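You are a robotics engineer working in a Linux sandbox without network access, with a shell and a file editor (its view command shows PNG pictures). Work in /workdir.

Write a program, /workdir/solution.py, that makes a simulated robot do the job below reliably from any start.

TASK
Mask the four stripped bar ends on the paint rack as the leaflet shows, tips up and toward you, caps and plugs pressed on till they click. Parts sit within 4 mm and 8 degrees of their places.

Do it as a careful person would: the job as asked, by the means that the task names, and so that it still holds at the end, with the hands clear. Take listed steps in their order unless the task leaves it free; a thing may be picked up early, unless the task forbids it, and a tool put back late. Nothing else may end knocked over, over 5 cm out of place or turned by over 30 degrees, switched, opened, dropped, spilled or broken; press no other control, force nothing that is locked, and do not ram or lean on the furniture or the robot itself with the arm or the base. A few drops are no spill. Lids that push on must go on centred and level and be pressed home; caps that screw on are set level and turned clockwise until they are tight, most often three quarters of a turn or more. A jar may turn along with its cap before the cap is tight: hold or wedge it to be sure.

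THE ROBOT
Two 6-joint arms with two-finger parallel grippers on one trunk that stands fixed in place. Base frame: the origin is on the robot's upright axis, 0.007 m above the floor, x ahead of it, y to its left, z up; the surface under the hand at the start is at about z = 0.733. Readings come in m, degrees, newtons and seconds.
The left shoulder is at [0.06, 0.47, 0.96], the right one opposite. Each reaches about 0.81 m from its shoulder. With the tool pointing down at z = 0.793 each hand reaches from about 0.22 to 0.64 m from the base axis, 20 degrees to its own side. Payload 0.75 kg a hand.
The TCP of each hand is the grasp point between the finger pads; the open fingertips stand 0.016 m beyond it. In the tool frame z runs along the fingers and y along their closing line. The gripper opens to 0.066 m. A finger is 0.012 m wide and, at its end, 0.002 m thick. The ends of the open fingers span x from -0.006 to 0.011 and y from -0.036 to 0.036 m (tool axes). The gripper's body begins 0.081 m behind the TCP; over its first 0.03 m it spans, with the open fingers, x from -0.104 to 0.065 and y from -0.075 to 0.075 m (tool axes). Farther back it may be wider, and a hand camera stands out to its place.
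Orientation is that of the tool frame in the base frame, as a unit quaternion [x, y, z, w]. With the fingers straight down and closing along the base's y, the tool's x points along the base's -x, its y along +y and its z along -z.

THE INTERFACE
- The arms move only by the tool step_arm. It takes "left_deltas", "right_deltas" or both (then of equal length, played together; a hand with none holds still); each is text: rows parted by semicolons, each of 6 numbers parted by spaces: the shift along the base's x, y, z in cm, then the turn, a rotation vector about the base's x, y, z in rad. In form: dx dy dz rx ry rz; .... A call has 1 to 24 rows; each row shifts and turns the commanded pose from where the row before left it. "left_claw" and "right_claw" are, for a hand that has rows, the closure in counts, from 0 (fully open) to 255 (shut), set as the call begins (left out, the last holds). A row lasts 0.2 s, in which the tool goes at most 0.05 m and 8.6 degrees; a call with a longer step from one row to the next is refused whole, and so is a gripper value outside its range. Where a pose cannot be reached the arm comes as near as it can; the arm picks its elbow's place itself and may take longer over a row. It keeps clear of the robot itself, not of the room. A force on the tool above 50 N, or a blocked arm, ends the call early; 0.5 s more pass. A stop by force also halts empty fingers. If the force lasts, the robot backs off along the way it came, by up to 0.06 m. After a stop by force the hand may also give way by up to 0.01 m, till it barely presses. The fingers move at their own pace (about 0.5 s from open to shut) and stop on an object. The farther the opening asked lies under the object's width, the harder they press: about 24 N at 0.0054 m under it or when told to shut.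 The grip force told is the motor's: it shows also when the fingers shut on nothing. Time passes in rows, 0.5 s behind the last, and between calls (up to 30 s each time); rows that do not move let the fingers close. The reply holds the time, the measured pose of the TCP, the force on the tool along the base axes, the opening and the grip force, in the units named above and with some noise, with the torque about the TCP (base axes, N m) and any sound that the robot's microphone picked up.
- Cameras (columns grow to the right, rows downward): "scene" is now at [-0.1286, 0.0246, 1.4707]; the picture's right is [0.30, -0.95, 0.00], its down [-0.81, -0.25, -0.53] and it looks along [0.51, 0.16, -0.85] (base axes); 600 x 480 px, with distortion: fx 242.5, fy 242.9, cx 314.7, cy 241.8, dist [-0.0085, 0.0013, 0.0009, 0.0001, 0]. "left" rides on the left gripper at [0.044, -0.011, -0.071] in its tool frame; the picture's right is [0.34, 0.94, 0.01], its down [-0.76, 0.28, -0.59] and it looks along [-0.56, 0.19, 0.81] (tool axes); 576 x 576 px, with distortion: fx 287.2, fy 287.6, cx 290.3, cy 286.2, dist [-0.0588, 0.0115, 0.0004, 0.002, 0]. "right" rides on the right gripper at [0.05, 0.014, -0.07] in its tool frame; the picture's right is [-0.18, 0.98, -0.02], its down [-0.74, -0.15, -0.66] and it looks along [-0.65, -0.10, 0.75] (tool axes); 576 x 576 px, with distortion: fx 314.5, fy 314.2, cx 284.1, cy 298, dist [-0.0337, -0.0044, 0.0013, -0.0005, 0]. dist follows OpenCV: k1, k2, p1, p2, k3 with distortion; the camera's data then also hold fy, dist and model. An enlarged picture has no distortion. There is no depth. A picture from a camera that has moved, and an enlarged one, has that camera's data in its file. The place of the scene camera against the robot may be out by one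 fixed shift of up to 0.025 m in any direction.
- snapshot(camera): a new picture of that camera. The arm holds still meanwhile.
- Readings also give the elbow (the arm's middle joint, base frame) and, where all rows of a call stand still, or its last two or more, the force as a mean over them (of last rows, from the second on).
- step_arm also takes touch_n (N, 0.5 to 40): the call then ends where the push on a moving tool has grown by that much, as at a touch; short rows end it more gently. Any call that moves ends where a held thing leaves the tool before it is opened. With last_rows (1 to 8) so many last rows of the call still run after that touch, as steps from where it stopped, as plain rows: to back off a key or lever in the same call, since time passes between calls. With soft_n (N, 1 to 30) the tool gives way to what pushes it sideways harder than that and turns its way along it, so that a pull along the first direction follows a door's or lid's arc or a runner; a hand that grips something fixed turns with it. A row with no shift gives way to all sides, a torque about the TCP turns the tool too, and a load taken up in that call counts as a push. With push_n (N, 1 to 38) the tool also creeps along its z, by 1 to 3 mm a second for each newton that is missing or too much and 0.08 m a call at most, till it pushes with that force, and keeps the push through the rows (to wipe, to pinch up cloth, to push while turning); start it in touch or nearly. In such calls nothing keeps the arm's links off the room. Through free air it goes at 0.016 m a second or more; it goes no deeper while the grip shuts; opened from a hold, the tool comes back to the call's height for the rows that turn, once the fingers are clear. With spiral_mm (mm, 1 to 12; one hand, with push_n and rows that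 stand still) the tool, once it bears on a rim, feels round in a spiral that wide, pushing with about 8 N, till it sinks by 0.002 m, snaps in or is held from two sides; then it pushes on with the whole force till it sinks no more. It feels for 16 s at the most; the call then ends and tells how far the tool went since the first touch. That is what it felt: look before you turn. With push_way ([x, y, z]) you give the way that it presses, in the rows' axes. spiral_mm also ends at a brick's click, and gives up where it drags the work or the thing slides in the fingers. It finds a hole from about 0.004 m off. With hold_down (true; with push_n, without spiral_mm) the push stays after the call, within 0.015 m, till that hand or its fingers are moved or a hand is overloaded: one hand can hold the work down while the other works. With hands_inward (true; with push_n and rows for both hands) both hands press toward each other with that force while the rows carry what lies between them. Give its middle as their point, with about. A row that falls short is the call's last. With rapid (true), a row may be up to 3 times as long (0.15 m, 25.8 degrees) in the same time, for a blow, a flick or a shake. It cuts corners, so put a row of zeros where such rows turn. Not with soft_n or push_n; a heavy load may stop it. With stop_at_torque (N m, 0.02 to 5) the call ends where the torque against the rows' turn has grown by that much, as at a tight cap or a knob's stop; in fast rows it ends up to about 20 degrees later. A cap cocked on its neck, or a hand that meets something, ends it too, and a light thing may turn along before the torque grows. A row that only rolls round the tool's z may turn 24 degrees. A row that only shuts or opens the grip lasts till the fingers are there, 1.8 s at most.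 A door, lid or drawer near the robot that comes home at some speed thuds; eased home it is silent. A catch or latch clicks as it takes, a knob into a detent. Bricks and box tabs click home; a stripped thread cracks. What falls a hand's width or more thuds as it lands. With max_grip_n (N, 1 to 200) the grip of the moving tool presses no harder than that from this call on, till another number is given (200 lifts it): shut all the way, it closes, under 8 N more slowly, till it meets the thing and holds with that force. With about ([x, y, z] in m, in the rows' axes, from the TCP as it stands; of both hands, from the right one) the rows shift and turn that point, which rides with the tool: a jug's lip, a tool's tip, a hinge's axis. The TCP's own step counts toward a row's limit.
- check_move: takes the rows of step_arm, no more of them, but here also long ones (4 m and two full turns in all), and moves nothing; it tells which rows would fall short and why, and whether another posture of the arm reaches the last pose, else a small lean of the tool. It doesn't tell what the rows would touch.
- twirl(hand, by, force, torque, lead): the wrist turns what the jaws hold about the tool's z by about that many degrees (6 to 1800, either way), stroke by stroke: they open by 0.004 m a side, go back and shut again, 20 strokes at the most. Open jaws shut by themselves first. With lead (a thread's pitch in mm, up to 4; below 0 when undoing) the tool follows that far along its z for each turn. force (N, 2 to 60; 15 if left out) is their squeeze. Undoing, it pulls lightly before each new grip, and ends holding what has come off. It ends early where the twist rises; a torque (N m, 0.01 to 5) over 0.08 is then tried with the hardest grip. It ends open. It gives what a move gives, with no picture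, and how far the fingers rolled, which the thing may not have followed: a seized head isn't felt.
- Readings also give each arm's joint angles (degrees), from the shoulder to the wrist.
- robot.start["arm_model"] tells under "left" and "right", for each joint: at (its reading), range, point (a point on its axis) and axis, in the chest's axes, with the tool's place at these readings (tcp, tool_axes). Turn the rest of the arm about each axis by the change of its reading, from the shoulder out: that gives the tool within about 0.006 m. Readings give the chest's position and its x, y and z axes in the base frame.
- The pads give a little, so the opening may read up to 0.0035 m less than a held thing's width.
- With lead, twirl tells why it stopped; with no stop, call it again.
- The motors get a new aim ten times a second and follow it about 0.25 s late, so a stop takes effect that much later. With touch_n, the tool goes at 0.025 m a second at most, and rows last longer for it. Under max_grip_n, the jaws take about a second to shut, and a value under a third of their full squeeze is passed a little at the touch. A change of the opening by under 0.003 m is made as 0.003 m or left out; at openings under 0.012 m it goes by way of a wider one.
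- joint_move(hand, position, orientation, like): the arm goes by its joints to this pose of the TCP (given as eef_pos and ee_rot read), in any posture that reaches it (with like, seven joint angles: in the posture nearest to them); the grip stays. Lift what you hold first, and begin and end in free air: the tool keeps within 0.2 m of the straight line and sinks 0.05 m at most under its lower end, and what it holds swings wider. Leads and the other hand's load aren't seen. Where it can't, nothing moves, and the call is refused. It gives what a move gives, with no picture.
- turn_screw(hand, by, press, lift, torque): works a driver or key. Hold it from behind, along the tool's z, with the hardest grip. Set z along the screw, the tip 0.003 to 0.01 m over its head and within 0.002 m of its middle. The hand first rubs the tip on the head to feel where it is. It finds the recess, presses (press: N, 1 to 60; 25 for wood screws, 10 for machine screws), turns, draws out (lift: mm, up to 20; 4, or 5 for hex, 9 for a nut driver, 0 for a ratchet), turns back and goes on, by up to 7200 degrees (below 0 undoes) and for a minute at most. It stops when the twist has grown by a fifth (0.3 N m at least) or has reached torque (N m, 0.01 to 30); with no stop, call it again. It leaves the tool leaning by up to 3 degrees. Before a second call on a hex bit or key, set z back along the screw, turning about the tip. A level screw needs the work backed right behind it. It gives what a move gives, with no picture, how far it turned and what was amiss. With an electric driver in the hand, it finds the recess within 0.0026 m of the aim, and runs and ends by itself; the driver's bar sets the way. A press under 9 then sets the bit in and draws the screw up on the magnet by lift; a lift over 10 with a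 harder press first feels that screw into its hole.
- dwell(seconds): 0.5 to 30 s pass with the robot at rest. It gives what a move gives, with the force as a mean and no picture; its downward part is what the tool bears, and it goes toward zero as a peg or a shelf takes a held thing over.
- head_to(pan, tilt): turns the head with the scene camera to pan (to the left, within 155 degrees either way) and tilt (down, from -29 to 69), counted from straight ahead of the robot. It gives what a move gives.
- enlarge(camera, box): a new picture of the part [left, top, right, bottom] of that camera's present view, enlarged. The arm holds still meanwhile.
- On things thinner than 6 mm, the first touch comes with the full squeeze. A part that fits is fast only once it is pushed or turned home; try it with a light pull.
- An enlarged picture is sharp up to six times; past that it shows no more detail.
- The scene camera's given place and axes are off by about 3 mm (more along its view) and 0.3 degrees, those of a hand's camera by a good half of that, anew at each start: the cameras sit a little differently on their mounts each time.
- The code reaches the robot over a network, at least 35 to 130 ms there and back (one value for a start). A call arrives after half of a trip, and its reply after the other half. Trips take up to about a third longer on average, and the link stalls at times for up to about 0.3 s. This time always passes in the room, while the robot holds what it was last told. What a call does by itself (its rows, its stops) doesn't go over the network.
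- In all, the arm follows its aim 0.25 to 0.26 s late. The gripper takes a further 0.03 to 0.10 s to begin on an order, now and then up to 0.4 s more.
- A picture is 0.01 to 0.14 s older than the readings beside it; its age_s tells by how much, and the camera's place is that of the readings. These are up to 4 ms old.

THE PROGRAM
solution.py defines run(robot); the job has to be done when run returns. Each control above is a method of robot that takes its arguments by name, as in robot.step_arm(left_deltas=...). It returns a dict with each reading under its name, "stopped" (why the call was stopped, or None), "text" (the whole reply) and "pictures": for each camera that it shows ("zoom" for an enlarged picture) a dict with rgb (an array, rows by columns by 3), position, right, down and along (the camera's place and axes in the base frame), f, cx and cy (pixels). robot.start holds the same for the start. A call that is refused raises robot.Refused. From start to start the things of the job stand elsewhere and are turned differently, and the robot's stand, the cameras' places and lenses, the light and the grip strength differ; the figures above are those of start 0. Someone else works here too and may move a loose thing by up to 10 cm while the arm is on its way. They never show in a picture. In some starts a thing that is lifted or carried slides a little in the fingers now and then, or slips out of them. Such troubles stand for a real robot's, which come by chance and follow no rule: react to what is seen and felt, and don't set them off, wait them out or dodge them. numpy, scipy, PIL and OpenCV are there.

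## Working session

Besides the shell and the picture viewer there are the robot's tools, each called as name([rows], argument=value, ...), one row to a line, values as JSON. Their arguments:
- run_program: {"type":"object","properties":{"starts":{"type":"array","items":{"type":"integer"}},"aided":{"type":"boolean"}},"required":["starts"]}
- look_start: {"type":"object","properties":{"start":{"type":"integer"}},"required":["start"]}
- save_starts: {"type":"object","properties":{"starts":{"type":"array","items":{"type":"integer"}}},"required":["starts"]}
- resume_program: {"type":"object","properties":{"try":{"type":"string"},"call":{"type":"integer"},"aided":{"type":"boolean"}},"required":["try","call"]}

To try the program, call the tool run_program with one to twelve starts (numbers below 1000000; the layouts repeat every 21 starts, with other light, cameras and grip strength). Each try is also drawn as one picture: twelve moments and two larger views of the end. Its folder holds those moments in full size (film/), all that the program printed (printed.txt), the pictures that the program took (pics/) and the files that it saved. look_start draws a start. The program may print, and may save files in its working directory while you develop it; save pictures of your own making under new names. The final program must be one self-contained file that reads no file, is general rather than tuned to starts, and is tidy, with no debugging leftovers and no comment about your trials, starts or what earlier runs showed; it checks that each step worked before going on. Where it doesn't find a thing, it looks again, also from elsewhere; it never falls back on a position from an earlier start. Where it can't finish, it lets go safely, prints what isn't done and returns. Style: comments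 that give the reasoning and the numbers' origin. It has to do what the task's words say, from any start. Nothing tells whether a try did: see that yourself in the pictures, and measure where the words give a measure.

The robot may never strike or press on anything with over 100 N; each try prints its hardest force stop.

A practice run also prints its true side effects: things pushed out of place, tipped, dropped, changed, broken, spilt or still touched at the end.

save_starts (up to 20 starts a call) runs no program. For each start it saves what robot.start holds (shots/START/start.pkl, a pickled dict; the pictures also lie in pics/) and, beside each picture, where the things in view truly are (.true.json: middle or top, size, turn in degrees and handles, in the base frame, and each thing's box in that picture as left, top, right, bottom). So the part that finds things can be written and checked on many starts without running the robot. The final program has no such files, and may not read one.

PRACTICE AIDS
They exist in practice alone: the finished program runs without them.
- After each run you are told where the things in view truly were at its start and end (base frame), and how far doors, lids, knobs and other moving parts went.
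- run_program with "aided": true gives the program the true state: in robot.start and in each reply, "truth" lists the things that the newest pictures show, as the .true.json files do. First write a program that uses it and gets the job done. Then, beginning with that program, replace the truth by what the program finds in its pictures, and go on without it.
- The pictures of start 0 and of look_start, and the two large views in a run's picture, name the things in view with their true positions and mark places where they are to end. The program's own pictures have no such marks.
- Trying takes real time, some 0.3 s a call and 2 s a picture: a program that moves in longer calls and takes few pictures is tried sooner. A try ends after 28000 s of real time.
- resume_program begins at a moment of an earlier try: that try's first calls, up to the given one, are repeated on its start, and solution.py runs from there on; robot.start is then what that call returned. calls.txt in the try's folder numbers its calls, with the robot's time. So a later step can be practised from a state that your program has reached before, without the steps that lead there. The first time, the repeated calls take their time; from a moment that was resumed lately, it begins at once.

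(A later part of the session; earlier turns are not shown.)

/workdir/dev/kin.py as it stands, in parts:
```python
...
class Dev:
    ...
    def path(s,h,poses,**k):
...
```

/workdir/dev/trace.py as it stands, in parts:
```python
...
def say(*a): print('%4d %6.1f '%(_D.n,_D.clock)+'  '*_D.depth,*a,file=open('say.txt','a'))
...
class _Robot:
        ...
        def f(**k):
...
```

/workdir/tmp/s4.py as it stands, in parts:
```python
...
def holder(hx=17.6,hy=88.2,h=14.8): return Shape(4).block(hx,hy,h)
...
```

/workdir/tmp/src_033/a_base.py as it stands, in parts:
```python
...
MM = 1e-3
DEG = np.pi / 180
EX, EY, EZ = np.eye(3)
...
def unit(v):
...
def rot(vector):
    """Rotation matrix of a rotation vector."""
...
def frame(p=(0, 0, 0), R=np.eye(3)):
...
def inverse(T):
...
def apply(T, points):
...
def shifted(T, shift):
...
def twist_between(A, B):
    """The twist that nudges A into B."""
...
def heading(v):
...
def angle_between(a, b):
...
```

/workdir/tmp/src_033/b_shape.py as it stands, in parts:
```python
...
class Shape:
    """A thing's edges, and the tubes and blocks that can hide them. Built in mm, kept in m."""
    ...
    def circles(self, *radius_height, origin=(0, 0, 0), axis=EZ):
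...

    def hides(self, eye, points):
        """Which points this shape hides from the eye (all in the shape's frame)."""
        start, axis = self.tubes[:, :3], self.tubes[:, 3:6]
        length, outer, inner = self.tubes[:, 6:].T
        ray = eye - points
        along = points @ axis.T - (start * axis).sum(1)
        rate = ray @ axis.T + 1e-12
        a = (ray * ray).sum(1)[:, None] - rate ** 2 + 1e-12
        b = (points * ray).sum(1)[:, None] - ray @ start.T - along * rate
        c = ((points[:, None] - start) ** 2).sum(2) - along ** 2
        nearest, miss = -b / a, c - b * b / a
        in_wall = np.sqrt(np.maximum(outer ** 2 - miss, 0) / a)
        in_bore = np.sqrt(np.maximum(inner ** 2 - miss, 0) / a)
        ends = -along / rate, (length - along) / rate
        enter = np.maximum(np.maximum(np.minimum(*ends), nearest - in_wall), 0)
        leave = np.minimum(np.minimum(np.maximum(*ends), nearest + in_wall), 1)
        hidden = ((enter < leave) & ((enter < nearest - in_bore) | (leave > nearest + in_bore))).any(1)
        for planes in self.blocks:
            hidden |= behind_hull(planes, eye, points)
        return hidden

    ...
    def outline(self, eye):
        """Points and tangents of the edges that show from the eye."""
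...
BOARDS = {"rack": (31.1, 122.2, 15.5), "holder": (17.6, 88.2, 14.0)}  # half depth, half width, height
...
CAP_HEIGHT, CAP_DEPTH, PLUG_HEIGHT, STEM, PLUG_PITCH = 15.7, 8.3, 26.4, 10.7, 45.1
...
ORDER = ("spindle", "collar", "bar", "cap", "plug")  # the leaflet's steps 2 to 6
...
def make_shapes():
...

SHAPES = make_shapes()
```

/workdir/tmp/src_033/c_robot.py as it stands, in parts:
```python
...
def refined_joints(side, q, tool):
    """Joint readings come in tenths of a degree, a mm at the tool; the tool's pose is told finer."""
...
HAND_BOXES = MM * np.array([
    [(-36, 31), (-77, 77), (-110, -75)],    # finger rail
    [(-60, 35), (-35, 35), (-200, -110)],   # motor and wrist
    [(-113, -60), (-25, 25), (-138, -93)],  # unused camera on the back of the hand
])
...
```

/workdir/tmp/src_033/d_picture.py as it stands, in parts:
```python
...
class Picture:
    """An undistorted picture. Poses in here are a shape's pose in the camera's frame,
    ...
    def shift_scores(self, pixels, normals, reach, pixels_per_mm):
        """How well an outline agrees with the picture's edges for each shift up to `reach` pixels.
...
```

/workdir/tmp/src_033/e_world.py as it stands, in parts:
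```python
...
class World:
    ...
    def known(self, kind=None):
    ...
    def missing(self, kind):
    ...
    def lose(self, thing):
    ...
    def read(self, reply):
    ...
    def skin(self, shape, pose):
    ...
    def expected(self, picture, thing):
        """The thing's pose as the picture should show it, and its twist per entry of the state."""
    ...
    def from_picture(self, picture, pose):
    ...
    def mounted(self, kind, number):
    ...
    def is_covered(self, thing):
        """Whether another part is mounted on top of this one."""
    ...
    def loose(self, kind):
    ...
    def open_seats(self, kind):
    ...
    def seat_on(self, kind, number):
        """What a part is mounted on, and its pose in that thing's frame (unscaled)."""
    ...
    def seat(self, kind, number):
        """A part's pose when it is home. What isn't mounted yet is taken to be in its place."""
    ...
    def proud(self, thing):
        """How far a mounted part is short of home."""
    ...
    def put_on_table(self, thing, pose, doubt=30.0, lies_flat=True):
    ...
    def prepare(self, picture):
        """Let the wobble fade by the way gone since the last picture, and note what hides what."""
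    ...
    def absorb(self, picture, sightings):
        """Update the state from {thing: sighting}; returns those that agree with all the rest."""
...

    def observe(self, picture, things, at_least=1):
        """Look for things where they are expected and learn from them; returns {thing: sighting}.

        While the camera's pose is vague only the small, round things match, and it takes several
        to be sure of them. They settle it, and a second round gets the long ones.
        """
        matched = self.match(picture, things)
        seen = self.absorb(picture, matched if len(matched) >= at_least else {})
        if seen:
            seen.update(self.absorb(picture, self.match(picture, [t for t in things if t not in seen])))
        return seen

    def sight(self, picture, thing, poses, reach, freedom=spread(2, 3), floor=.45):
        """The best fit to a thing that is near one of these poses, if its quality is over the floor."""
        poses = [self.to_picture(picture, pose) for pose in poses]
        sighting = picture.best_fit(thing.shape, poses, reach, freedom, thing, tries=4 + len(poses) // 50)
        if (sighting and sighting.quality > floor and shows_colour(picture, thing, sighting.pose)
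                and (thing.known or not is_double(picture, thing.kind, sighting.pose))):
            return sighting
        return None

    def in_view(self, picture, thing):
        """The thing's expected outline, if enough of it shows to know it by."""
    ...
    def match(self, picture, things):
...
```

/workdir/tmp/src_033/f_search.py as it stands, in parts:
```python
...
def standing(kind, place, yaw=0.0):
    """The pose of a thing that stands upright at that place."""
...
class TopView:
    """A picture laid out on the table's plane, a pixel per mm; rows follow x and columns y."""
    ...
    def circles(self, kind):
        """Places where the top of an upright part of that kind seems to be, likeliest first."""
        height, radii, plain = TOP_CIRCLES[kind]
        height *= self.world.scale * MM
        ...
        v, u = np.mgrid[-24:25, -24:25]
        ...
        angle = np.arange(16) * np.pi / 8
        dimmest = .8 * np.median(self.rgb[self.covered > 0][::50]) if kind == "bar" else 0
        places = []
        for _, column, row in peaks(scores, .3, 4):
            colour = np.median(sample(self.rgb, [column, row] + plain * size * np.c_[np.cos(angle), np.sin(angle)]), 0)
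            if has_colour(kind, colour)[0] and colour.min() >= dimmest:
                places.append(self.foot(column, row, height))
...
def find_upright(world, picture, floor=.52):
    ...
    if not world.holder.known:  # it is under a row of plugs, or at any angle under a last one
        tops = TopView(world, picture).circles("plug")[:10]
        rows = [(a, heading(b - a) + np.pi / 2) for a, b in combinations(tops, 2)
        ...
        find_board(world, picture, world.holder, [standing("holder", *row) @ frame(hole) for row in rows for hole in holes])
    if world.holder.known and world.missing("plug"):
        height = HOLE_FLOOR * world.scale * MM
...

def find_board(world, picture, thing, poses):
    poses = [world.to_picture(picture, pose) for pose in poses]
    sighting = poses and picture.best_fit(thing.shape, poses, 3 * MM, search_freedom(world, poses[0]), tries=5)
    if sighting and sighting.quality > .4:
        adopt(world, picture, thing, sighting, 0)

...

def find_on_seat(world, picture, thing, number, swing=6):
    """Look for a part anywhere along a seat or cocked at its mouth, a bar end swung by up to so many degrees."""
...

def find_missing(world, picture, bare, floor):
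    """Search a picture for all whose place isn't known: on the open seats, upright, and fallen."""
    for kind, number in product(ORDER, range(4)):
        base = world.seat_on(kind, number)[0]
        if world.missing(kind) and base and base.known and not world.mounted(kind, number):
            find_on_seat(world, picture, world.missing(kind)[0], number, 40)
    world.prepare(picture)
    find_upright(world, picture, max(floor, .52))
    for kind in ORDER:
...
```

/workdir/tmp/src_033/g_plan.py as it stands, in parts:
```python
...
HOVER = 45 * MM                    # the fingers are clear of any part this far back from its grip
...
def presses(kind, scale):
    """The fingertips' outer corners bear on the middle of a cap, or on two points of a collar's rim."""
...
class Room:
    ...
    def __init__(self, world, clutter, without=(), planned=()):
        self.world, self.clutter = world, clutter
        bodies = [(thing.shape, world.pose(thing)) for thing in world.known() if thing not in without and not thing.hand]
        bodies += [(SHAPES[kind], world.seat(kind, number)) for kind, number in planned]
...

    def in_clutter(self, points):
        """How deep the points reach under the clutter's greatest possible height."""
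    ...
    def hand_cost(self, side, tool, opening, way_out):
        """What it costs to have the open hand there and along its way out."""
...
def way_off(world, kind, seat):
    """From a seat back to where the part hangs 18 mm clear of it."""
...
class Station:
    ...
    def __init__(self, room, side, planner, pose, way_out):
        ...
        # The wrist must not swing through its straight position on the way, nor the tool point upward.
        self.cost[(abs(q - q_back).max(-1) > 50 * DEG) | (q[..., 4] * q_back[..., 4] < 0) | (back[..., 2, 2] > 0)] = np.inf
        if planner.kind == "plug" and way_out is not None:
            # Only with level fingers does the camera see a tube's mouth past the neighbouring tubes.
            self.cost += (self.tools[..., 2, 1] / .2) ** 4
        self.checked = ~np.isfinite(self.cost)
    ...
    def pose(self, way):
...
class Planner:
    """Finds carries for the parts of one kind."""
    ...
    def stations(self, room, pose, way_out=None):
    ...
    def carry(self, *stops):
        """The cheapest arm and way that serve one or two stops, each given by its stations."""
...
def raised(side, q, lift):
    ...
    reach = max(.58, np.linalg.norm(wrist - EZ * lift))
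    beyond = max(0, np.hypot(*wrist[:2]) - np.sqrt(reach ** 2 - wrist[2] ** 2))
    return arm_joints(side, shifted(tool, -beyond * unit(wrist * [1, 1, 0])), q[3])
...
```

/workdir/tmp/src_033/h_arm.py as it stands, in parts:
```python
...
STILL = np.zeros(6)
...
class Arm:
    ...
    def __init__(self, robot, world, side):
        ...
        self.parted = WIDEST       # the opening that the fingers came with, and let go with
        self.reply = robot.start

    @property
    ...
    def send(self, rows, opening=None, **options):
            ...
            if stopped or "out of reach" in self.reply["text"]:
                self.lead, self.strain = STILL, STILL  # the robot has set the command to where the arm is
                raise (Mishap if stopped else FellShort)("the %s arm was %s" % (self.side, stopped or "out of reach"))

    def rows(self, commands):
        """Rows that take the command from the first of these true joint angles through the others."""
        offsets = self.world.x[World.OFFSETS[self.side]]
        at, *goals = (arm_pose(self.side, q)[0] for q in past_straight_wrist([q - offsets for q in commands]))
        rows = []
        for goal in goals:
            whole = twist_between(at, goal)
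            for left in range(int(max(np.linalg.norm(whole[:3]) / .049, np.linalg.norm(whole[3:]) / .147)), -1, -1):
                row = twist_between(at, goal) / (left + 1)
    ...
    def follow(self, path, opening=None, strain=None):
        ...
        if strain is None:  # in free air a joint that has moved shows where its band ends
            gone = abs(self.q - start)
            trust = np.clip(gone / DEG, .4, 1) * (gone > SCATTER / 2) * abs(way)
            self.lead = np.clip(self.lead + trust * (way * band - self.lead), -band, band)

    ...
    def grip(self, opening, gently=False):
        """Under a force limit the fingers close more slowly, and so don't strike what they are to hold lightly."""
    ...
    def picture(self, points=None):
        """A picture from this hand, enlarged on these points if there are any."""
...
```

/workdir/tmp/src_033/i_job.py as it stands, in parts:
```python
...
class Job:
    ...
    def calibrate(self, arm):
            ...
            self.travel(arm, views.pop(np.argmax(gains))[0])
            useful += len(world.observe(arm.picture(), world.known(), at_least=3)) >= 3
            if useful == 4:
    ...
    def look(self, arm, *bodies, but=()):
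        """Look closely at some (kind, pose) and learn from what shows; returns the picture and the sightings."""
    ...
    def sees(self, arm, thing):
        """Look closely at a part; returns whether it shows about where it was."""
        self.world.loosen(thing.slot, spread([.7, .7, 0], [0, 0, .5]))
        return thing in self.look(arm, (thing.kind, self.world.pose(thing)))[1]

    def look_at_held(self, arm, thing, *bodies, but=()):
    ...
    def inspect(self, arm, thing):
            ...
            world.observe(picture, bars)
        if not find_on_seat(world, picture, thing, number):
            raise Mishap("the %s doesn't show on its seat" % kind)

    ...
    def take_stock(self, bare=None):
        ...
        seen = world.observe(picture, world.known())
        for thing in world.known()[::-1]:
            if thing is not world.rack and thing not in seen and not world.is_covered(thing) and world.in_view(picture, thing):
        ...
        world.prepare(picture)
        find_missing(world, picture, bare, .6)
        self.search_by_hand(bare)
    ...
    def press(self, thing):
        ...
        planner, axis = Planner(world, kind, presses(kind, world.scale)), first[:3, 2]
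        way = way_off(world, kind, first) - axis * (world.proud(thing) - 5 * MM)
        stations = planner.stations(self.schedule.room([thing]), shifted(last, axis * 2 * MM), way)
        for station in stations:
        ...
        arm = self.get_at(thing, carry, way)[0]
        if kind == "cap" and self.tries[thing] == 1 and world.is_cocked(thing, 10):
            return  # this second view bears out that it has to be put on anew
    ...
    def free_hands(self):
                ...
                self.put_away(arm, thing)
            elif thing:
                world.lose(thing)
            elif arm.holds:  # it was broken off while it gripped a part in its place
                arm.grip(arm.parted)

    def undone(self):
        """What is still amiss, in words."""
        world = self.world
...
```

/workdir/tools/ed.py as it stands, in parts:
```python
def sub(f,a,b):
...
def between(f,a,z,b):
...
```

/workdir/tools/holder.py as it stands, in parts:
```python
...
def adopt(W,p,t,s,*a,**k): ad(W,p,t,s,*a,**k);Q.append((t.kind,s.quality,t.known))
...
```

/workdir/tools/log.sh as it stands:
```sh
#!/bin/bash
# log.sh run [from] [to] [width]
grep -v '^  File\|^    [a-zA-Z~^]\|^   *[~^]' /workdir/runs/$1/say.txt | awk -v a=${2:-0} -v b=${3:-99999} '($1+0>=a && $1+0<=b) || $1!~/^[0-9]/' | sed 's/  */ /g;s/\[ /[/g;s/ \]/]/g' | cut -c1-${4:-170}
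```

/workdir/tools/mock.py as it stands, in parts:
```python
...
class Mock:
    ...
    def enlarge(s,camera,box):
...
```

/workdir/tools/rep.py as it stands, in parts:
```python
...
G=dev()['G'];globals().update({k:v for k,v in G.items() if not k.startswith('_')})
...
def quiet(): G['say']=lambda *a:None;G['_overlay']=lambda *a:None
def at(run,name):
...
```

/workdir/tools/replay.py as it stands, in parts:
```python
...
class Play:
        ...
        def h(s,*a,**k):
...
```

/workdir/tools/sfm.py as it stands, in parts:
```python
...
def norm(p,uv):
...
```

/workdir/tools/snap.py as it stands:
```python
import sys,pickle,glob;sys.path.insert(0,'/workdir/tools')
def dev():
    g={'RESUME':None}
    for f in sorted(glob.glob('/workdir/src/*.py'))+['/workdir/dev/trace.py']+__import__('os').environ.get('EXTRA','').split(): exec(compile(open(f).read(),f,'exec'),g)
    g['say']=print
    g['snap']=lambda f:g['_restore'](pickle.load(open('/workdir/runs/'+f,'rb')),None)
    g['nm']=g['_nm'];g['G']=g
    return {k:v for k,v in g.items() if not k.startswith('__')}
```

```bash
cd /workdir && tools/log.sh 033_start246 650 659 200 | grep -v "travel\| see "; tools/log.sh 033_start246 770 776 170 | grep -v "travel";  tools/log.sh 033_start246 823 829 170 | grep -v "travel"; grep -h "out of reach, app" runs/033*/say.txt | cut -c1-220; python tools/raw.py 3 .6 033_start246:771:o 033_start246:824:o 033_start246:854:o; python - <<'E'
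import cv2,numpy as np
a=cv2.imread('tmp/v.png');b=cv2.imread('runs/033_start245/o0791.jpg');h,w=b.shape[:2];b=cv2.resize(b[100:445,w//2-200:w//2+145],(a.shape[0],)*2);cv2.imwrite('tmp/v.png',np.hstack([a,b]))
E
```

```text
 655 1022.0 !! None ['heard: snap']
 656 1023.1 !! stopped in row 3 (right hand): the force on the tool passed its limit at 50 N (the readings are from after the stop); the commanded pose is now the measured one ['stopped in row 3 (righ
 656 1023.1 bear_on -0.2/0.6:6N -0.2/0.6:11N -0.3/1.6:14N -0.3/2.2:15N -0.6/3.1:19N -0.4/3.6:21N -0.6/3.6:22N -0.7/3.4:26N -1.5/3.2:28N -0.6/5.8:0N
 657 1025.0 line [0.5757 -0.0357 0.8778] [-0.8 -0.2 -5.5] [-0.1 0.7 0.] F [3.4 2.5 -7.9] w 6.2/0.0
 658 1025.0 sight cap0 q 0.68 #1/72 [-0.2 -0.3 -1.3] [0.1 0.2 -0.]
 658 1025.0 inspect cap0 proud 0.0 home True owed 0 skew [1.9]
 658 1025.0 take_stock
 658 1025.0 overview
 772 1198.5 see left plug3:74/1 wob [-0.1 0.1 -0.1] [0. -0. 0.] | plug3 moved [-0.3 -0.2 0.8] [0. 0.6 -0.1]
 773 1201.0 line [0.3337 -0.0189 0.7592] [1.3 -2.5 10.6] [-0.5 -0.6 -0.2] F [-8.6 16.4 11.3] w 30.4/0.1
 774 1202.2 settle 1 [2.3 -4.3 11.1] [-1.1 -0.9 -0.1] q [-67. 53. 64. 22. 60. 92.]
 775 1204.8 line [0.3337 -0.0188 0.8032] [-4.6 4.4 -16.6] [1. 1. -0.1] F [6.7 -16.3 -6.8] w 30.8/0.1
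 776 1206.8 line [0.3337 -0.0188 0.8032] [-1.2 1.3 -3.7] [0.8 0.4 0.] F [-2.1 2.5 -8.3] w 30.8/0.1
 776 1206.8 MISHAP the fingers met something on their way down
 776 1206.8 free_hands
 776 1206.8 take_stock
 776 1206.8 overview
 825 1297.9 see left plug3:78/1 wob [-0.1 0.2 -0.1] [0. -0. 0.] | plug3 moved [-0.6 -0.4 0.9] [-0.1 0.8 -0.3]
 826 1300.6 line [0.3327 -0.0109 0.7589] [0.6 -3.3 10.7] [-0.6 -0.7 -0.1] F [-2.4 2.3 13.9] w 30.4/0.0
 827 1301.8 settle 1 [2.4 -5. 11.5] [-1.2 -0.7 -0.2] q [-67. 50. 69. 22. 55. 97.]
 828 1304.4 line [0.3327 -0.0108 0.8029] [-2.5 5.9 -18.4] [1.3 0.9 0.3] F [3.1 -8.6 -7.7] w 30.8/0.0
 829 1306.5 line [0.3327 -0.0108 0.8029] [-0.8 1.4 -1.7] [0.3 0.5 -0.1] F [-0.5 0.1 -7.] w 30.8/0.0
 829 1306.5 MISHAP the fingers met something on their way down
 829 1306.5 free_hands
 829 1306.5 take_stock
 829 1306.5 overview
 534  964.3      !! None ["left hand out of reach, approached as far as the arm can: row 3 (row 3: the arm can't take that pose from this posture; short by 0.022 m and 6.0 degrees)"]
 981 1653.9        !! None ["right hand out of reach, approached as far as the arm can: row 3 (row 3: the arm can't take that pose from this posture; short by 0.017 m and 5.0 degrees)"]
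 982 1654.9        !! None ["right hand out of reach, approached as far as the arm can: row 2 (row 2: the arm can't take that pose from this posture; short by 0.017 m and 5.0 degrees)"]
 983 1656.0        !! None ["right hand out of reach, approached as far as the arm can: row 2 (row 2: the arm can't take that pose from this posture; short by 0.019 m and 5.0 degrees)"]
1091 1823.1    !! None ["right hand out of reach, approached as far as the arm can: row 2 (row 2: the arm can't take that pose from this posture; short by 0.018 m and 5.0 degrees)"]
 118  202.9    !! None ["right hand out of reach, approached as far as the arm can: row 5 (row 5: the arm would meet the robot's body; short by 0.004 m and 0.0 degrees)"]
 291  476.7    !! None ["right hand out of reach, approached as far as the arm can: row 7 (row 7: the arm would meet the robot's body; short by 0.005 m and 0.0 degrees)"]
 468  818.0    !! None ["right hand out of reach, approached as far as the arm can: row 2 (row 2: the arm would meet the robot's body; short by 0.007 m and 0.0 degrees)"]
1074 1691.1      !! None ["right hand out of reach, approached as far as the arm can: row 8 (row 8: the arm can't take that pose from this posture; short by 0.016 m and 5.0 degrees)"]
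1352 2101.1        !! None ["left hand out of reach, approached as far as the arm can: row 2 (row 2: the arm can't take that pose from this posture; short by 0.023 m and 7.0 degrees)"]
```

View /workdir/tmp/v.png

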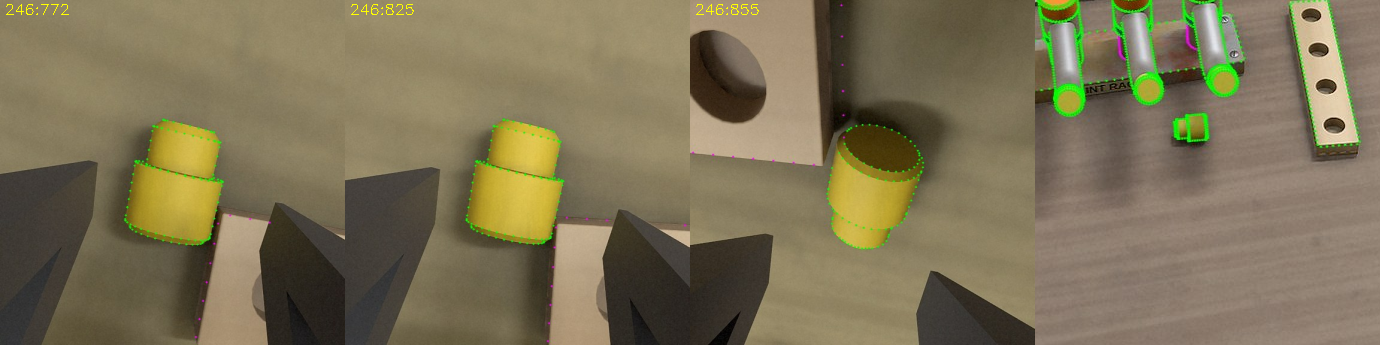

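```bash
cd /workdir && sed -n 1,60p src/b_shape.py; cat tools/ed.py; cat tmp/replay033.txt | grep ^033
```

```text
# ---------------------------------------------------------------- shapes

def behind_hull(planes, eye, points):
    """Which points a convex body (rows n, d with n.x + d <= 0) hides from the eye."""
    start = points @ planes[:, :3].T + planes[:, 3]
    rate = (eye - points) @ planes[:, :3].T + 1e-12
    cut = -start / rate
    return np.where(rate < 0, cut, 0).max(1, initial=0) < np.where(rate > 0, cut, 1).min(1, initial=1)


class Shape:
    """A thing's edges, and the tubes and blocks that can hide them. Built in mm, kept in m."""

    def __init__(self, spacing=2.5):
        self.spacing = spacing
        self.edges = np.zeros((0, 7))  # point, tangent, radius (> 0: a cylinder's outline)
        self.tubes = np.zeros((0, 9))  # start, axis, length, outer and inner radius
        self.blocks = []
        self.skin = np.zeros((0, 3))   # surface points, 2 mm apart at most

    def _edge(self, points, tangents, radius=0.0):
        rows = np.c_[points * MM, tangents + 0 * points, np.full(len(points), radius * MM)]
        self.edges = np.vstack([self.edges, rows])

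    def line(self, a, b, radius=0.0):
        a, b = np.array(a, float), np.array(b, float)
        n = max(1, round(np.linalg.norm(b - a) / self.spacing))
        self._edge(a + np.outer((np.arange(n) + .5) / n, b - a), unit(b - a), radius)
        return self

    def circles(self, *radius_height, origin=(0, 0, 0), axis=EZ):
        across = np.cross(EY, axis)
        for radius, height in radius_height:
            n = max(12, round(2 * np.pi * radius / self.spacing))
            angle = (np.arange(n) + .5)[:, None] * 2 * np.pi / n
            out = np.cos(angle) * across + np.sin(angle) * EY
            self._edge(origin + height * axis + radius * out, np.cross(axis, out))
        return self

    def tube(self, low, high, outer, inner=0.0, origin=(0, 0, 0), axis=EZ, outline=True):
        a, b = origin + low * axis, origin + high * axis
        if outline:
            self.line(a, b, outer).line(b, a, outer)
        # A little undersize, so that a body doesn't hide its own edges.
        sizes = [high - low - .2, outer - .1, inner and inner + .1]
        self.tubes = np.vstack([self.tubes, np.r_[(a + .1 * axis) * MM, axis, np.array(sizes) * MM]])
        rings = [(outer, h) for h in steps(low, high, 2)]
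        for radius, height in rings + [(r, h) for r in steps(inner, outer, 2)[:-1] for h in (low, high)]:
            angle = steps(0, 2 * np.pi, 2 / max(radius, .1))[1:, None]
            out = np.cos(angle) * np.cross(EY, axis) + np.sin(angle) * EY
            self.skin = np.vstack([self.skin, (origin + height * axis + radius * out) * MM])
        return self

    def block(self, half_x, half_y, height):
        corners = np.array([[1, 1, 0], [-1, 1, 0], [-1, -1, 0], [1, -1, 0]]) * [half_x, half_y, 0]
        for a, b in zip(corners, np.roll(corners, 1, 0)):
            self.line(a + height * EZ, b + height * EZ)  # the bottom edges are lost in shadow
        offsets = (.1 - np.array([half_x, half_y, height, half_x, half_y, 0])) * MM
        self.blocks.append(np.c_[np.vstack([np.eye(3), -np.eye(3)]), offsets])
        top = [(x, y, height) for x in steps(-half_x, half_x, 2) for y in steps(-half_y, half_y, 2)]
def sub(f,a,b):
    import glob
    f=glob.glob('/workdir/src/'+f+'_*.py')[0] if len(f)==1 else f
    s=open(f).read();assert s.count(a)==1,(f,a,s.count(a));open(f,'w').write(s.replace(a,b))
def between(f,a,z,b):
    import glob
    f=glob.glob('/workdir/src/'+f+'_*.py')[0] if len(f)==1 else f
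    s=open(f).read();assert s.count(a)==1,(f,a,s.count(a));i=s.index(a);j=s.index(z,i+1) if z else len(s);open(f,'w').write(s[:i]+b+s[j:])
033_start242 589
033_start243 427
033_start240 614
033_start241 1506
```

```bash
cd /workdir && python - <<'E'
exec(open('tools/ed.py').read())
sub('b','''    def hides(self, eye, points):''','''    def contains(self, points):
        start, axis = self.tubes[:, :3], self.tubes[:, 3:6]
        length, outer, inner = self.tubes[:, 6:].T
        along = points @ axis.T - (start * axis).sum(1)
        off_axis = ((points[:, None] - start) ** 2).sum(2) - along ** 2
        inside = ((along > 0) & (along < length) & (off_axis >= inner ** 2) & (off_axis < outer ** 2)).any(1)
        for planes in self.blocks:
            inside |= (points @ planes[:, :3].T + planes[:, 3] < 0).all(1)
        return inside

    def hides(self, eye, points):''')
between('g','''        bodies = [(thing.shape, world.pose(thing)) for''','''    def in_clutter''','''        self.bodies = [(thing.shape, world.pose(thing)) for thing in world.known() if thing not in without and not thing.hand]
        self.bodies += [(SHAPES[kind], world.seat(kind, number)) for kind, number in planned]
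        skins = [world.skin(shape, pose) for shape, pose in self.bodies]
        self.points, self.ends = np.vstack(skins), np.cumsum([len(skin) for skin in skins])
        self.tree = cKDTree(self.points, balanced_tree=False, compact_nodes=True)
        self.top = self.points[:, 2].max()

    def gaps(self, points):
        """Each point's distance from the table and the things, up to 25 mm; below zero inside them."""
        gaps = np.minimum(points[:, 2] - self.world.table, .025)
        low = np.flatnonzero(points[:, 2] < self.top + .025)
        distances, nearest = self.tree.query(points[low], distance_upper_bound=.025)
        owners = np.searchsorted(self.ends, nearest, "right")
        for owner in np.unique(owners[distances < .015]):
            (shape, pose), own = self.bodies[owner], owners == owner
            distances[own] *= np.where(shape.contains(apply(inverse(pose), points[low[own]]) / self.world.scale), -1, 1)
        gaps[low] = np.minimum(gaps[low], distances)
        return gaps

''')
sub('g','''(back[..., 2, 2] > 0)] = np.inf
''','''(back[..., 2, 2] > 0)] = np.inf
        # A finger that has to leave past the part's far side would take it along.
        self.cost[abs(np.sum(self.tools[..., :3, 1] * unit(self.ways_out), -1)) > .6] = np.inf
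''')
sub('g','np.sqrt(reach ** 2 - wrist[2] ** 2)','np.sqrt(max(reach ** 2 - wrist[2] ** 2, 0))')
# calibration
sub('e','''    def sight(self, picture, thing, poses,''','''    def recognise(self, picture):
        """Learn from a picture whose camera's pose is vague; returns whether it could be made out.

        A row of like things also matches when shifted by one. But then under half of all that is in
        view shows, against nine in ten with a true match. The next try leaves out what had matched.
        """
        x, P, things = self.x.copy(), self.P.copy(), self.known()
        for _ in range(3):
            first = self.absorb(picture, self.match(picture, things))
            self.prepare(picture)
            rest = [thing for thing in self.known() if thing not in first]
            seen = {**first, **self.observe(picture, rest)}
            missed = [thing for thing in rest if thing not in seen and self.in_view(picture, thing)]
            if len(seen) >= max(4, 3 * len(missed)):
                return True
            self.x, self.P, things = x.copy(), P.copy(), [thing for thing in things if thing not in first]
            self.prepare(picture)
        return False

    def sight(self, picture, thing, poses,''')
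between('e','''    def observe(self''','''    def recognise''','''    def observe(self, picture, things):
        """Look for things where they are expected and learn from them; returns {thing: sighting}.

        While the camera's pose is vague only the small, round things match. They settle it, and a
        second round gets the long ones.
        """
        seen = self.absorb(picture, self.match(picture, things))
        if seen:
            seen.update(self.absorb(picture, self.match(picture, [t for t in things if t not in seen])))
        return seen

''')
sub('i','useful += len(world.observe(arm.picture(), world.known(), at_least=3)) >= 3','useful += world.recognise(arm.picture())')
E
grep -n "def unit" -A3 src/a_base.py
cat > tools/calib.py <<'E'
# calib.py runs... : stress of the first views with perturbed priors, old observe vs recognise; also board qualities
import sys,time,copy;sys.path.insert(0,'/workdir/tools')
from holder import *
rng=np.random.default_rng(0);tot=Counter()
for run in sys.argv[1:]:
    J,p,R=first(run);W=J.world;line=run[9:]+' '+' '.join('%s:%.0f'%(k,100*q) for k,q,_ in Q if k in BOARDS)+' n%d '%len(W.known());x0,P0=W.x.copy(),W.P.copy();V=[]
    while len(V)<8:
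        nm,k,r=R.L[R.n]
        if nm=='enlarge':
            pic=Picture(k['camera'],R.enlarge()['pictures']['zoom']);s=pic.camera;V.append((pic,refined_joints(s,W.joints[s],pic.told@inverse(W.mounts[s]))))
        else: R.n+=1;W.read(r)
    ok=[]
    for pic,q in V[::-1]: W.joints[pic.camera]=q;W.prepare(pic);ok.append(W.recognise(pic))
    xr=W.x.copy();line+='ref%d '%sum(ok)
    for pic,q in V[0:2]+V[4:6]:
        s=pic.camera;W.joints[s]=q;W.x=xr.copy();ref=[W.expected(pic,t)[0][:3,3] for t in W.known()];res=''
        d=rng.normal(0,1.5,6)*np.array([.8,.3,.3,2,1.4,1.8])*DEG
        for new in(0,1):
            W.x,W.P=x0.copy(),P0.copy();W.x[W.OFFSETS[s]]=xr[W.OFFSETS[s]]+d;W.prepare(pic)
            good=W.recognise(pic) if new else len(W.observe(pic,W.known()))>=3
            e=np.median([angle_between(a,W.expected(pic,t)[0][:3,3]) for a,t in zip(ref,W.known())])/DEG
            r='-' if not good else 'W' if e>2 else '.';res+=r;tot[new,r]+=1
        line+=res+' '
    print(line,flush=True)
print(sorted(tot.items()))
E
export OMP_NUM_THREADS=1; time timeout 500 python -u tools/calib.py 033_start242 033_start241 033_start246
```

```text
42:def unit(v):
43-    return v / np.maximum(np.linalg.norm(v, axis=-1, keepdims=True), 1e-12)
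44-
45-
242 rack:82 holder:94 n22 ref7 .. .. .. .. 
241 rack:81 holder:92 n22 ref8 .. .. .. .. 
246 rack:83 holder:90 n22 ref8 .. .. .. .. 
[((0, '.'), 12), ((1, '.'), 12)]
real	0m21.642s
user	0m20.733s
sys	0m0.473s
```

```bash
cd /workdir && python - <<'E'
exec(open('tools/ed.py').read())
sub('f','''        dimmest = .8 * np.median(self.rgb[self.covered > 0][::50]) if kind == "bar" else 0
''','''        # Bare metal and yellow are light; that rules out holes and shadows of the same tint.
        middling = np.median(self.rgb[self.covered > 0][::50], 0)
        dimmest = {"bar": .8 * np.median(middling), "plug": middling * [1, 1, 0]}.get(kind, 0)
''')
sub('f','and colour.min() >= dimmest:','and (colour >= dimmest).all():')
between('f','''        tops = TopView(world, picture).circles("plug")[:10]''','''    if world.holder.known and world.missing''','''        tops = TopView(world, picture).circles("plug")[:20]
        pairs = [(a, heading(b - a) + np.pi / 2) for a, b in combinations(tops, 2)
                 if abs(np.linalg.norm(b - a) / (PLUG_PITCH * world.scale * MM) - [1, 2, 3]).min() < .12]
        for rows in (pairs, product(tops[:6], np.arange(0, 180, 2) * DEG)):
            if not world.holder.known:
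                find_board(world, picture, world.holder, [standing("holder", *row) @ frame(hole) for row in rows for hole in holes])
''')
sub('f','''def find_board(world, picture, thing, poses):
''','''def find_board(world, picture, thing, poses):
    """A board's true outline fits with a quality of 0.75 or more, the grain of the table with up to 0.45."""
''')
sub('f','if sighting and sighting.quality > .4:\n        adopt(world, picture, thing, sighting, 0)','if sighting and sighting.quality > .55:\n        adopt(world, picture, thing, sighting, 0)')
E
export OMP_NUM_THREADS=1; time timeout 570 python -u tools/calib.py $(ls runs | grep -E "^0(20|21|25|27|28|33)_") > tmp/calib.txt; sed 's/rack://;s/holder://;s/ n22 ref8//;s/ \.\.//g' tmp/calib.txt | tr '\n' '|'
```

```text
0 85 95 |1 84 95 |2 82 86 |4 84 87 |5 83 92 |6 77 90 |7 81 95 |8 82 92 |10 85 94 |11 80 96 |13 79 92 |14 83 94 |15 81 91 |16 86 96 |17 81 95 |9 86 84 |207 84 89 |208 82 90 |210 80 95 |211 82 96 |212 80 88 |213 83 87 |214 82 89 |222 82 95 |300 81 90 |301 80 93 |302 81 93 |304 86 94 |309 80 89 n22 ref7 |310 83 96 |230 79 95 |231 85 96 |232 83 96 |233 84 86 |234 84 87 |235 79 88 |236 84 94 |237 81 89 |238 79 95 |239 83 95 |240 82 81 |241 81 92 |242 82 94 n22 ref7 W. |243 82 95 |244 82 90 -- -- |245 85 95 |246 83 90 |247 81 96 |[((0, '-'), 2), ((0, '.'), 189), ((0, 'W'), 1), ((1, '-'), 2), ((1, '.'), 190)]|
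real	5m36.764s
user	5m19.529s
sys	0m5.255s
```

```bash
cd /workdir && python - <<'E'
exec(open('tools/ed.py').read())
sub('f','''def find_missing(world, picture, bare, floor):
    """Search a picture for all whose place isn't known: on the open seats, upright, and fallen."""
    for kind, number in product(ORDER, range(4)):
        base = world.seat_on(kind, number)[0]
        if world.missing(kind) and base and base.known and not world.mounted(kind, number):
            find_on_seat(world, picture, world.missing(kind)[0], number, 40)
    world.prepare(picture)
''','''def find_flipped(world, picture, cap):
    """A cap has nearly the same outline either way up. From close by, its bore tells which way it is."""
    pose = world.pose(cap)
    sighting = world.sight(picture, cap, [pose, pose @ frame(EZ * CAP_HEIGHT * world.scale * MM, rot(EX * np.pi))], 3 * MM)
    if sighting and sighting.choice:
        adopt(world, picture, cap, sighting)


def find_mounted(world, picture, kind):
    for number in world.open_seats(kind):
        base = world.seat_on(kind, number)[0]
        if world.missing(kind) and base and base.known:
            find_on_seat(world, picture, world.missing(kind)[0], number, 40)
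    world.prepare(picture)


def find_missing(world, picture, bare, floor):
    """Search a picture for all whose place isn't known: on the open seats, upright, and fallen."""
    for kind in ORDER:
        find_mounted(world, picture, kind)
''')
sub('i','''        return thing in self.look(arm, (thing.kind, self.world.pose(thing)))[1]
''','''        picture, seen = self.look(arm, (thing.kind, self.world.pose(thing)))
        if thing in seen and thing.kind == "cap" and thing.seat is None:
            find_flipped(self.world, picture, thing)
        return thing in seen
''')
between('i','''        for thing in world.known()[::-1]:''','''        find_missing(world, picture, bare, .6)''','''        for kind in (*ORDER[::-1], "holder"):  # from the top down, as each part hides those under it
            for thing in world.known(kind):
                if thing not in seen and not world.is_covered(thing) and world.in_view(picture, thing):
                    world.lose(thing)
            if kind in ORDER and world.missing(kind):
                world.prepare(picture)
                find_mounted(world, picture, kind)
        world.prepare(picture)
''')
sub('i','''        if not find_on_seat(world, picture, thing, number):
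''','''        if not any(find_on_seat(world, picture, thing, number, swing) for swing in (6, 40)):
''')
sub('f','def find_on_seat(world, picture, thing, number, swing=6):','def find_on_seat(world, picture, thing, number, swing):')
sub('i','''        way = way_off(world, kind, first) - axis * (world.proud(thing) - 5 * MM)
''','''        proud = world.proud(thing)
        way = way_off(world, kind, first) - axis * (proud - 5 * MM)
''')
sub('i','''        if kind == "cap" and self.tries[thing] == 1 and''','''        if abs(world.proud(thing) - proud) > 3 * MM:
            return  # it has slid meanwhile, and where it is now there may be no room for these fingertips
        if kind == "cap" and self.tries[thing] == 1 and''')
between('i','''            elif thing:
                world.lose(thing)''','''    def undone''','''            elif thing:
                world.lose(thing)
            # Broken off at a part, the fingers may still grip it, reach under it or be wedged on it.
            if arm.asked < arm.parted or world.squeeze[arm.side] > 5:
                arm.grip(max(arm.parted, arm.opening + 8 * MM))

''')
sub('h','''        self.reply = robot.start
''','''        self.wary = False          # it was stopped, and hasn't got away from there yet
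        self.reply = robot.start
''')
sub('h','''                self.lead, self.strain = STILL, STILL  # the robot has set the command to where the arm is
''','''                self.lead, self.strain = STILL, STILL  # the robot has set the command to where the arm is
                self.wary = bool(stopped)
''')
sub('h','''through the others."""
''','''through the others.

        A stop takes effect 0.25 s late. So a hand that may still be caught sets out slowly.
        """
''')
sub('h','''            whole = twist_between(at, goal)
            for left in range(int(max(np.linalg.norm(whole[:3]) / .049,''','''            whole, stride = twist_between(at, goal), .006 if self.wary and len(rows) < 14 else .049
            for left in range(int(max(np.linalg.norm(whole[:3]) / stride,''')
sub('h','''            gone = abs(self.q - start)
''','''            gone = abs(self.q - start)
            self.wary &= gone[:3].max() < 5 * DEG
''')
E
grep -n "self.reply" src/*.py | cut -c1-120
cat > tools/flip.py <<'E'
import sys;sys.path.insert(0,'/workdir/tools')
from rep import *
import re
quiet();out=[]
def ff(W,p,c):
    pose=W.pose(c);r=[W.sight(p,c,[x],3*MM,floor=0) for x in(pose,pose@frame(EZ*CAP_HEIGHT*W.scale*MM,rot(EX*np.pi)))]
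    out.append('%.0f/%.0f=%.2f'%(r[0].quality*100,r[1].quality*100,r[1].merit/r[0].merit) if all(r) else str([bool(x) for x in r]))
G['find_flipped']=ff
for run in sys.argv[1:]:
    out.clear()
    for l in open('/workdir/runs/%s/say.txt'%run):
        m=re.match(r'\s*(\d+).*PLAN \(cap(\d),carry\((\w+)',l)
        if not m: continue
        J,_=at(run,'s%04d'%int(m[1]));R=J.arms['left'].robot;R=getattr(R,'_r',R);W=J.world;c=[t for t in W.things if G['_nm'](t)=='cap'+m[2]][0]
        while R.L[R.n][0]!='enlarge': W.read(R.L[R.n][2]);R.n+=1
        J.sees(J.arms[m[3]],c)
    print(run[9:],*out[:9],flush=True)
E
grep -n "_restore" -A10 dev/trace.py | head -24; export OMP_NUM_THREADS=1; timeout 550 python -u tools/flip.py $(ls runs | grep -E "^0(27|28)_") 033_start241 033_start247 033_start246 033_start245 | sed 's/[0-9]*\/[0-9]*=//g' | tr '\n' '|'
```

```text
src/h_arm.py:50:        self.reply = robot.start
src/h_arm.py:82:            self.reply = self.robot.step_arm(**options)
src/h_arm.py:83:            self.world.read(self.reply)
src/h_arm.py:84:            stopped = self.reply["stopped"]
src/h_arm.py:85:            if stopped or "out of reach" in self.reply["text"]:
89:def _restore(S,robot):
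90-    J=Job.__new__(Job);W=World.__new__(World);_D.job=J;J.robot=robot;J.world=W;W.x,W.P,W.mounts,W.joints,W.opening,W.last_look=[S[k] for k in('x','P','mounts','joints','opening','last')];W.things=[];W.at_pin,W.snaps,W.pops=S.get('snd',(None,Counter(),Counter()))
91-    for d in S['things']: t=Thing(d['kind'],d['slot']);t.__dict__.update(d);W.things.append(t)
92-    W.rack,W.holder=W.things[:2];J.clutter=Clutter.__new__(Clutter);J.clutter.__dict__.update(S['clutter']);J.wide=Picture.__new__(Picture);J.wide.__dict__.update(S['wide']);J.arms={}
93-    for h in SIDES:
94-        class R: start=dict(robot.start if robot else {},pictures={h:S['arms'][h]['lens']})
95-        a=J.arms[h]=Arm(R,W,h);a.robot=robot;a.__dict__.update(S['arms'][h])
96-    J.tries=Counter();J.snap_force={};W.squeeze={};J.setbacks=0;J.schedule=_Lazy(J)
97-    _D.n=S['n'];return J
98-_nc=Schedule.next_carry
99-def _next(S,*a,**k):
--
113:            cv2.setNumThreads(1);J=_restore(_pk.load(open(RESUME,'rb')),robot);J.world.read(robot.start);experiment(J) if 'experiment' in globals() else (J.work(),J.finish())
114-        else: _run(robot)
115-    except Exception: say(_tb.format_exc());print(_tb.format_exc()[-300:])
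116-    finally:
117-        if _D.job and _D.job.clutter: _pk.dump(_snap(_D.job),open('s%04d.pkl'%_D.n,'wb'))
118-        _pk.dump(_D.log,open('log.pkl','wb'));say('END cpu %.0f real %.0f'%(_tm.process_time(),_tm.time()-t0))Traceback (most recent call last):
  File "/workdir/tools/flip.py", line 15, in <module>
    while R.L[R.n][0]!='enlarge': W.read(R.L[R.n][2]);R.n+=1
          ^^^
AttributeError: 'function' object has no attribute 'L'
```

```bash
cd /workdir && sed -i "s/R=getattr(R,'_r',R);//" tools/flip.py; export OMP_NUM_THREADS=1; timeout 550 python -u tools/flip.py $(ls runs | grep -E "^0(27|28)_") 033_start241 033_start247 033_start246 033_start245 | sed 's/[0-9]*\/[0-9]*=//g' | tr '\n' '|'
```

```text
300 1.09 1.07|301|302 1.01 1.08|304 1.03|309 1.00 1.04 1.03 1.09 1.07 0.91|310 0.99 1.00 1.06 0.96 1.10 1.03 1.08 0.89|230 0.95 1.02 1.06 1.00 0.93 0.82|231 1.00 1.03 0.96 0.89|232 0.96 1.01 0.99 1.00|233 0.99 0.82 1.02 0.94 0.91|234 0.97 1.01 0.90 0.83 0.97 1.05|235 0.99 0.97 0.95 0.95 1.04 0.92|236 1.00 0.83 1.07 1.06 0.95|237 1.03 0.97 1.02 1.07 1.01 0.75|238 1.03 1.04 1.04 1.05 0.96 0.85|239 0.99 1.07 1.04 1.03 1.03 0.99|241 1.02 0.90 1.07 1.53 1.01 1.17 1.33 1.23 1.65|247 1.00 1.04 1.45 0.89 1.52 1.18 1.55 1.17 1.51|246 1.05 1.08 1.08 0.97 1.16|245 1.02 1.04 0.74 1.08 1.05 0.98|
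```

```bash
cd /workdir && python - <<'E'
s=open('tools/flip.py').read()
a=s.index('def ff');b=s.index("G['find_flipped']")
s=s[:a]+'''BORE=Shape(1.5).circles((11.3,0))
def ff(W,p,c):
    pose=W.expected(p,c)[0];facing=-unit(pose[:3,3])@pose[:3,2]
    face=pose@frame(EZ*CAP_HEIGHT*MM*(facing>0));_,px,n=p.outline(BORE,face,c);per=MM*p.f/face[2,3]
    out.append('%s%.2f(%.1f)'%('' if facing>0 else 'O',p.shift_scores(px,n,1.5*per,per)[0].max() if len(px) else -1,abs(facing))+('' if len(px)>40 else '[%d]'%len(px)))
'''+s[b:]
open('tools/flip.py','w').write(s)
E
export OMP_NUM_THREADS=1; timeout 550 python -u tools/flip.py $(ls runs | grep -E "^0(27|28)_") 033_start241 033_start247 033_start246 033_start245 | sed 's/0\././g' | tr '\n' '|'
```

```text
300 .19(.9) .34(.8)|301|302 .37(.8) .36(.8)|304 .35(.8)|309 .33(.8) .31(.8) .34(.8) .32(1.0) .26(1.0) .36(.7)|310 .30(.9) .30(.9) .25(.9) .29(.9) .26(1.0) .37(.8) .27(1.0) .39(.7)|230 .22(.9) .36(.7) .30(.8) .35(.7) .37(.7) .43(.6)|231 .28(.9) .21(.9) .17(.9) .29(.7)|232 .31(.9) .36(.8) .19(.9) .36(.7)|233 .29(.8) .40(.6) .34(.8) .30(.7) .39(.7)|234 .25(.9) .39(.9) .32(.7) .41(.6) .33(.9) .34(.8)|235 .28(.9) .14(.9) .23(.9) .19(.9) .29(.8) .41(.7)|236 .18(.9) .40(.6) .38(.8) .38(.8) .38(.7)|237 .26(.9) .37(.7) .37(.8) .31(.8) .36(.7) .41(.6)|238 .39(.8) .34(.8) .33(.8) .37(.8) .41(.7) .41(.6)|239 .41(.9) .35(.8) .35(.8) .36(.8) .32(.7) .36(.7)|241 .24(.8) .41(.6) .23(.8) .88(.6) .30(.7) .24(1.0) .59(.8) .61(.8) .74(.3)|247 .28(.9) .29(.8) .93(.8) .38(.7) .91(.7) .20(1.0) .86(.6) .15(1.0) .79(.6)|246 .35(.8) .38(.8) .29(.8) .39(.7) .30(1.0)|245 .29(.9) .38(.8) .42(.6) .32(.8) .37(.8) .38(.7)|
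```

```bash
cd /workdir && python - <<'E'
exec(open('tools/ed.py').read())
between('f','def find_flipped','def find_mounted','''def find_flipped(world, picture, cap):
    """A cap has nearly the same outline either way up. From close by, its bore tells which way it is.

    The bore's circle scores about 0.85 on the open face, and up to 0.45 on the closed one.
    """
    pose, flip = world.expected(picture, cap)[0], frame(EZ * CAP_HEIGHT * MM, rot(EX * np.pi))
    closed = pose[:3, 3] @ pose[:3, 2] < 0
    face = pose @ flip if closed else pose
    (_, pixels, normals), per_mm = picture.outline(CAP_BORE, face, cap), picture.f * MM / face[2, 3]
    if len(pixels) > 30 and unit(face[:3, 3]) @ face[:3, 2] > .4:
        if (picture.shift_scores(pixels, normals, 1.5 * per_mm, per_mm)[0].max() > .55) == closed:
            world.put_on_table(cap, world.from_picture(picture, pose @ flip), 2, lies_flat=False)


''')
sub('b','SHAPES = make_shapes()\n','SHAPES = make_shapes()\nCAP_BORE = Shape(1.5).circles((11.3, 0))\n')
E
cat > tmp/t1.py <<'E'
import sys;sys.path.insert(0,'/workdir/tools')
from rep import *
quiet();J,_=at('033_start245','s0791');W=J.world;S=J.schedule;part=W.loose('plug')[0];pose=W.pose(part);print(pose.round(3),[W.pose(t)[:3,3].round(3) for t in W.known('plug')])
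room,around=S.room(),S.room([part]);skin=W.skin(part.shape,pose)[::3];pusher=Planner(W,'cap',presses('cap',W.scale));middle=skin.mean(0)
for ang in range(0,360,40):
    way=rot(EZ*ang*DEG)[:,0];path=skin[abs((skin-middle)@np.cross(EZ,way))<7*MM];back=((path-middle)@way).min();h=path[(path-middle)@way<back+.012,2]
    start=np.r_[(middle+way*(back-.009))[:2],h.max()-.35*np.ptp(h)];st=pusher.stations(room,frame(start-EZ*CAP_HEIGHT*W.scale*MM));n=[int(np.isfinite(s.cost).sum()) for s in st];c=pusher.carry(st)
    print(ang,n,c.cost,c.side and around.hand_cost(c.side,shifted(c.start@inverse(c.held),way*.034),c.opening,EZ*HOVER))
print(HAND_BOXES)
E
export OMP_NUM_THREADS=1; timeout 300 python -u tmp/t1.py; python - <<'E'
import cv2,glob,numpy as np
F=[f for f in sorted(glob.glob('/workdir/runs/033_start247/o*.jpg')) if cv2.imread(f).shape[1]>900];print([f[-8:-4] for f in F])
ims=[]
for f in F[::2][:12]:
    im=cv2.imread(f)[0:330,250:750];cv2.putText(im,f[-8:-4],(4,20),0,.7,(0,255,255),2);ims.append(cv2.resize(im,None,fx=.65,fy=.65))
ims+=[0*ims[0]]*(-len(ims)%4);cv2.imwrite('/workdir/tmp/v.png',np.vstack([np.hstack(ims[i:i+4]) for i in range(0,len(ims),4)]))
E
```

```text
[[-0.007  0.994  0.111  0.532]
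 [ 0.007  0.111 -0.994  0.031]
 [-1.    -0.006 -0.008  0.749]
 [ 0.     0.     0.     1.   ]] [array([0.515, 0.05 , 0.822]), array([0.503, 0.11 , 0.822]), array([ 0.525, -0.008,  0.82 ]), array([0.532, 0.031, 0.749])]
0 [102, 69] inf None
40 [78, 78] inf None
80 [63, 75] inf None
120 [50, 56] inf None
160 [49, 43] inf None
200 [69, 32] inf None
240 [85, 29] inf None
280 [111, 38] inf None
320 [114, 50] inf None
[[[-0.036  0.031]
  [-0.077  0.077]
  [-0.11  -0.075]]

 [[-0.06   0.035]
  [-0.035  0.035]
  [-0.2   -0.11 ]]

 [[-0.113 -0.06 ]
  [-0.025  0.025]
  [-0.138 -0.093]]]
['0050', '0183', '0252', '0304', '0323', '0451', '0476', '0509', '0591', '0715', '0851', '0989', '1081', '1171', '1270', '1369', '1446', '1536']
```

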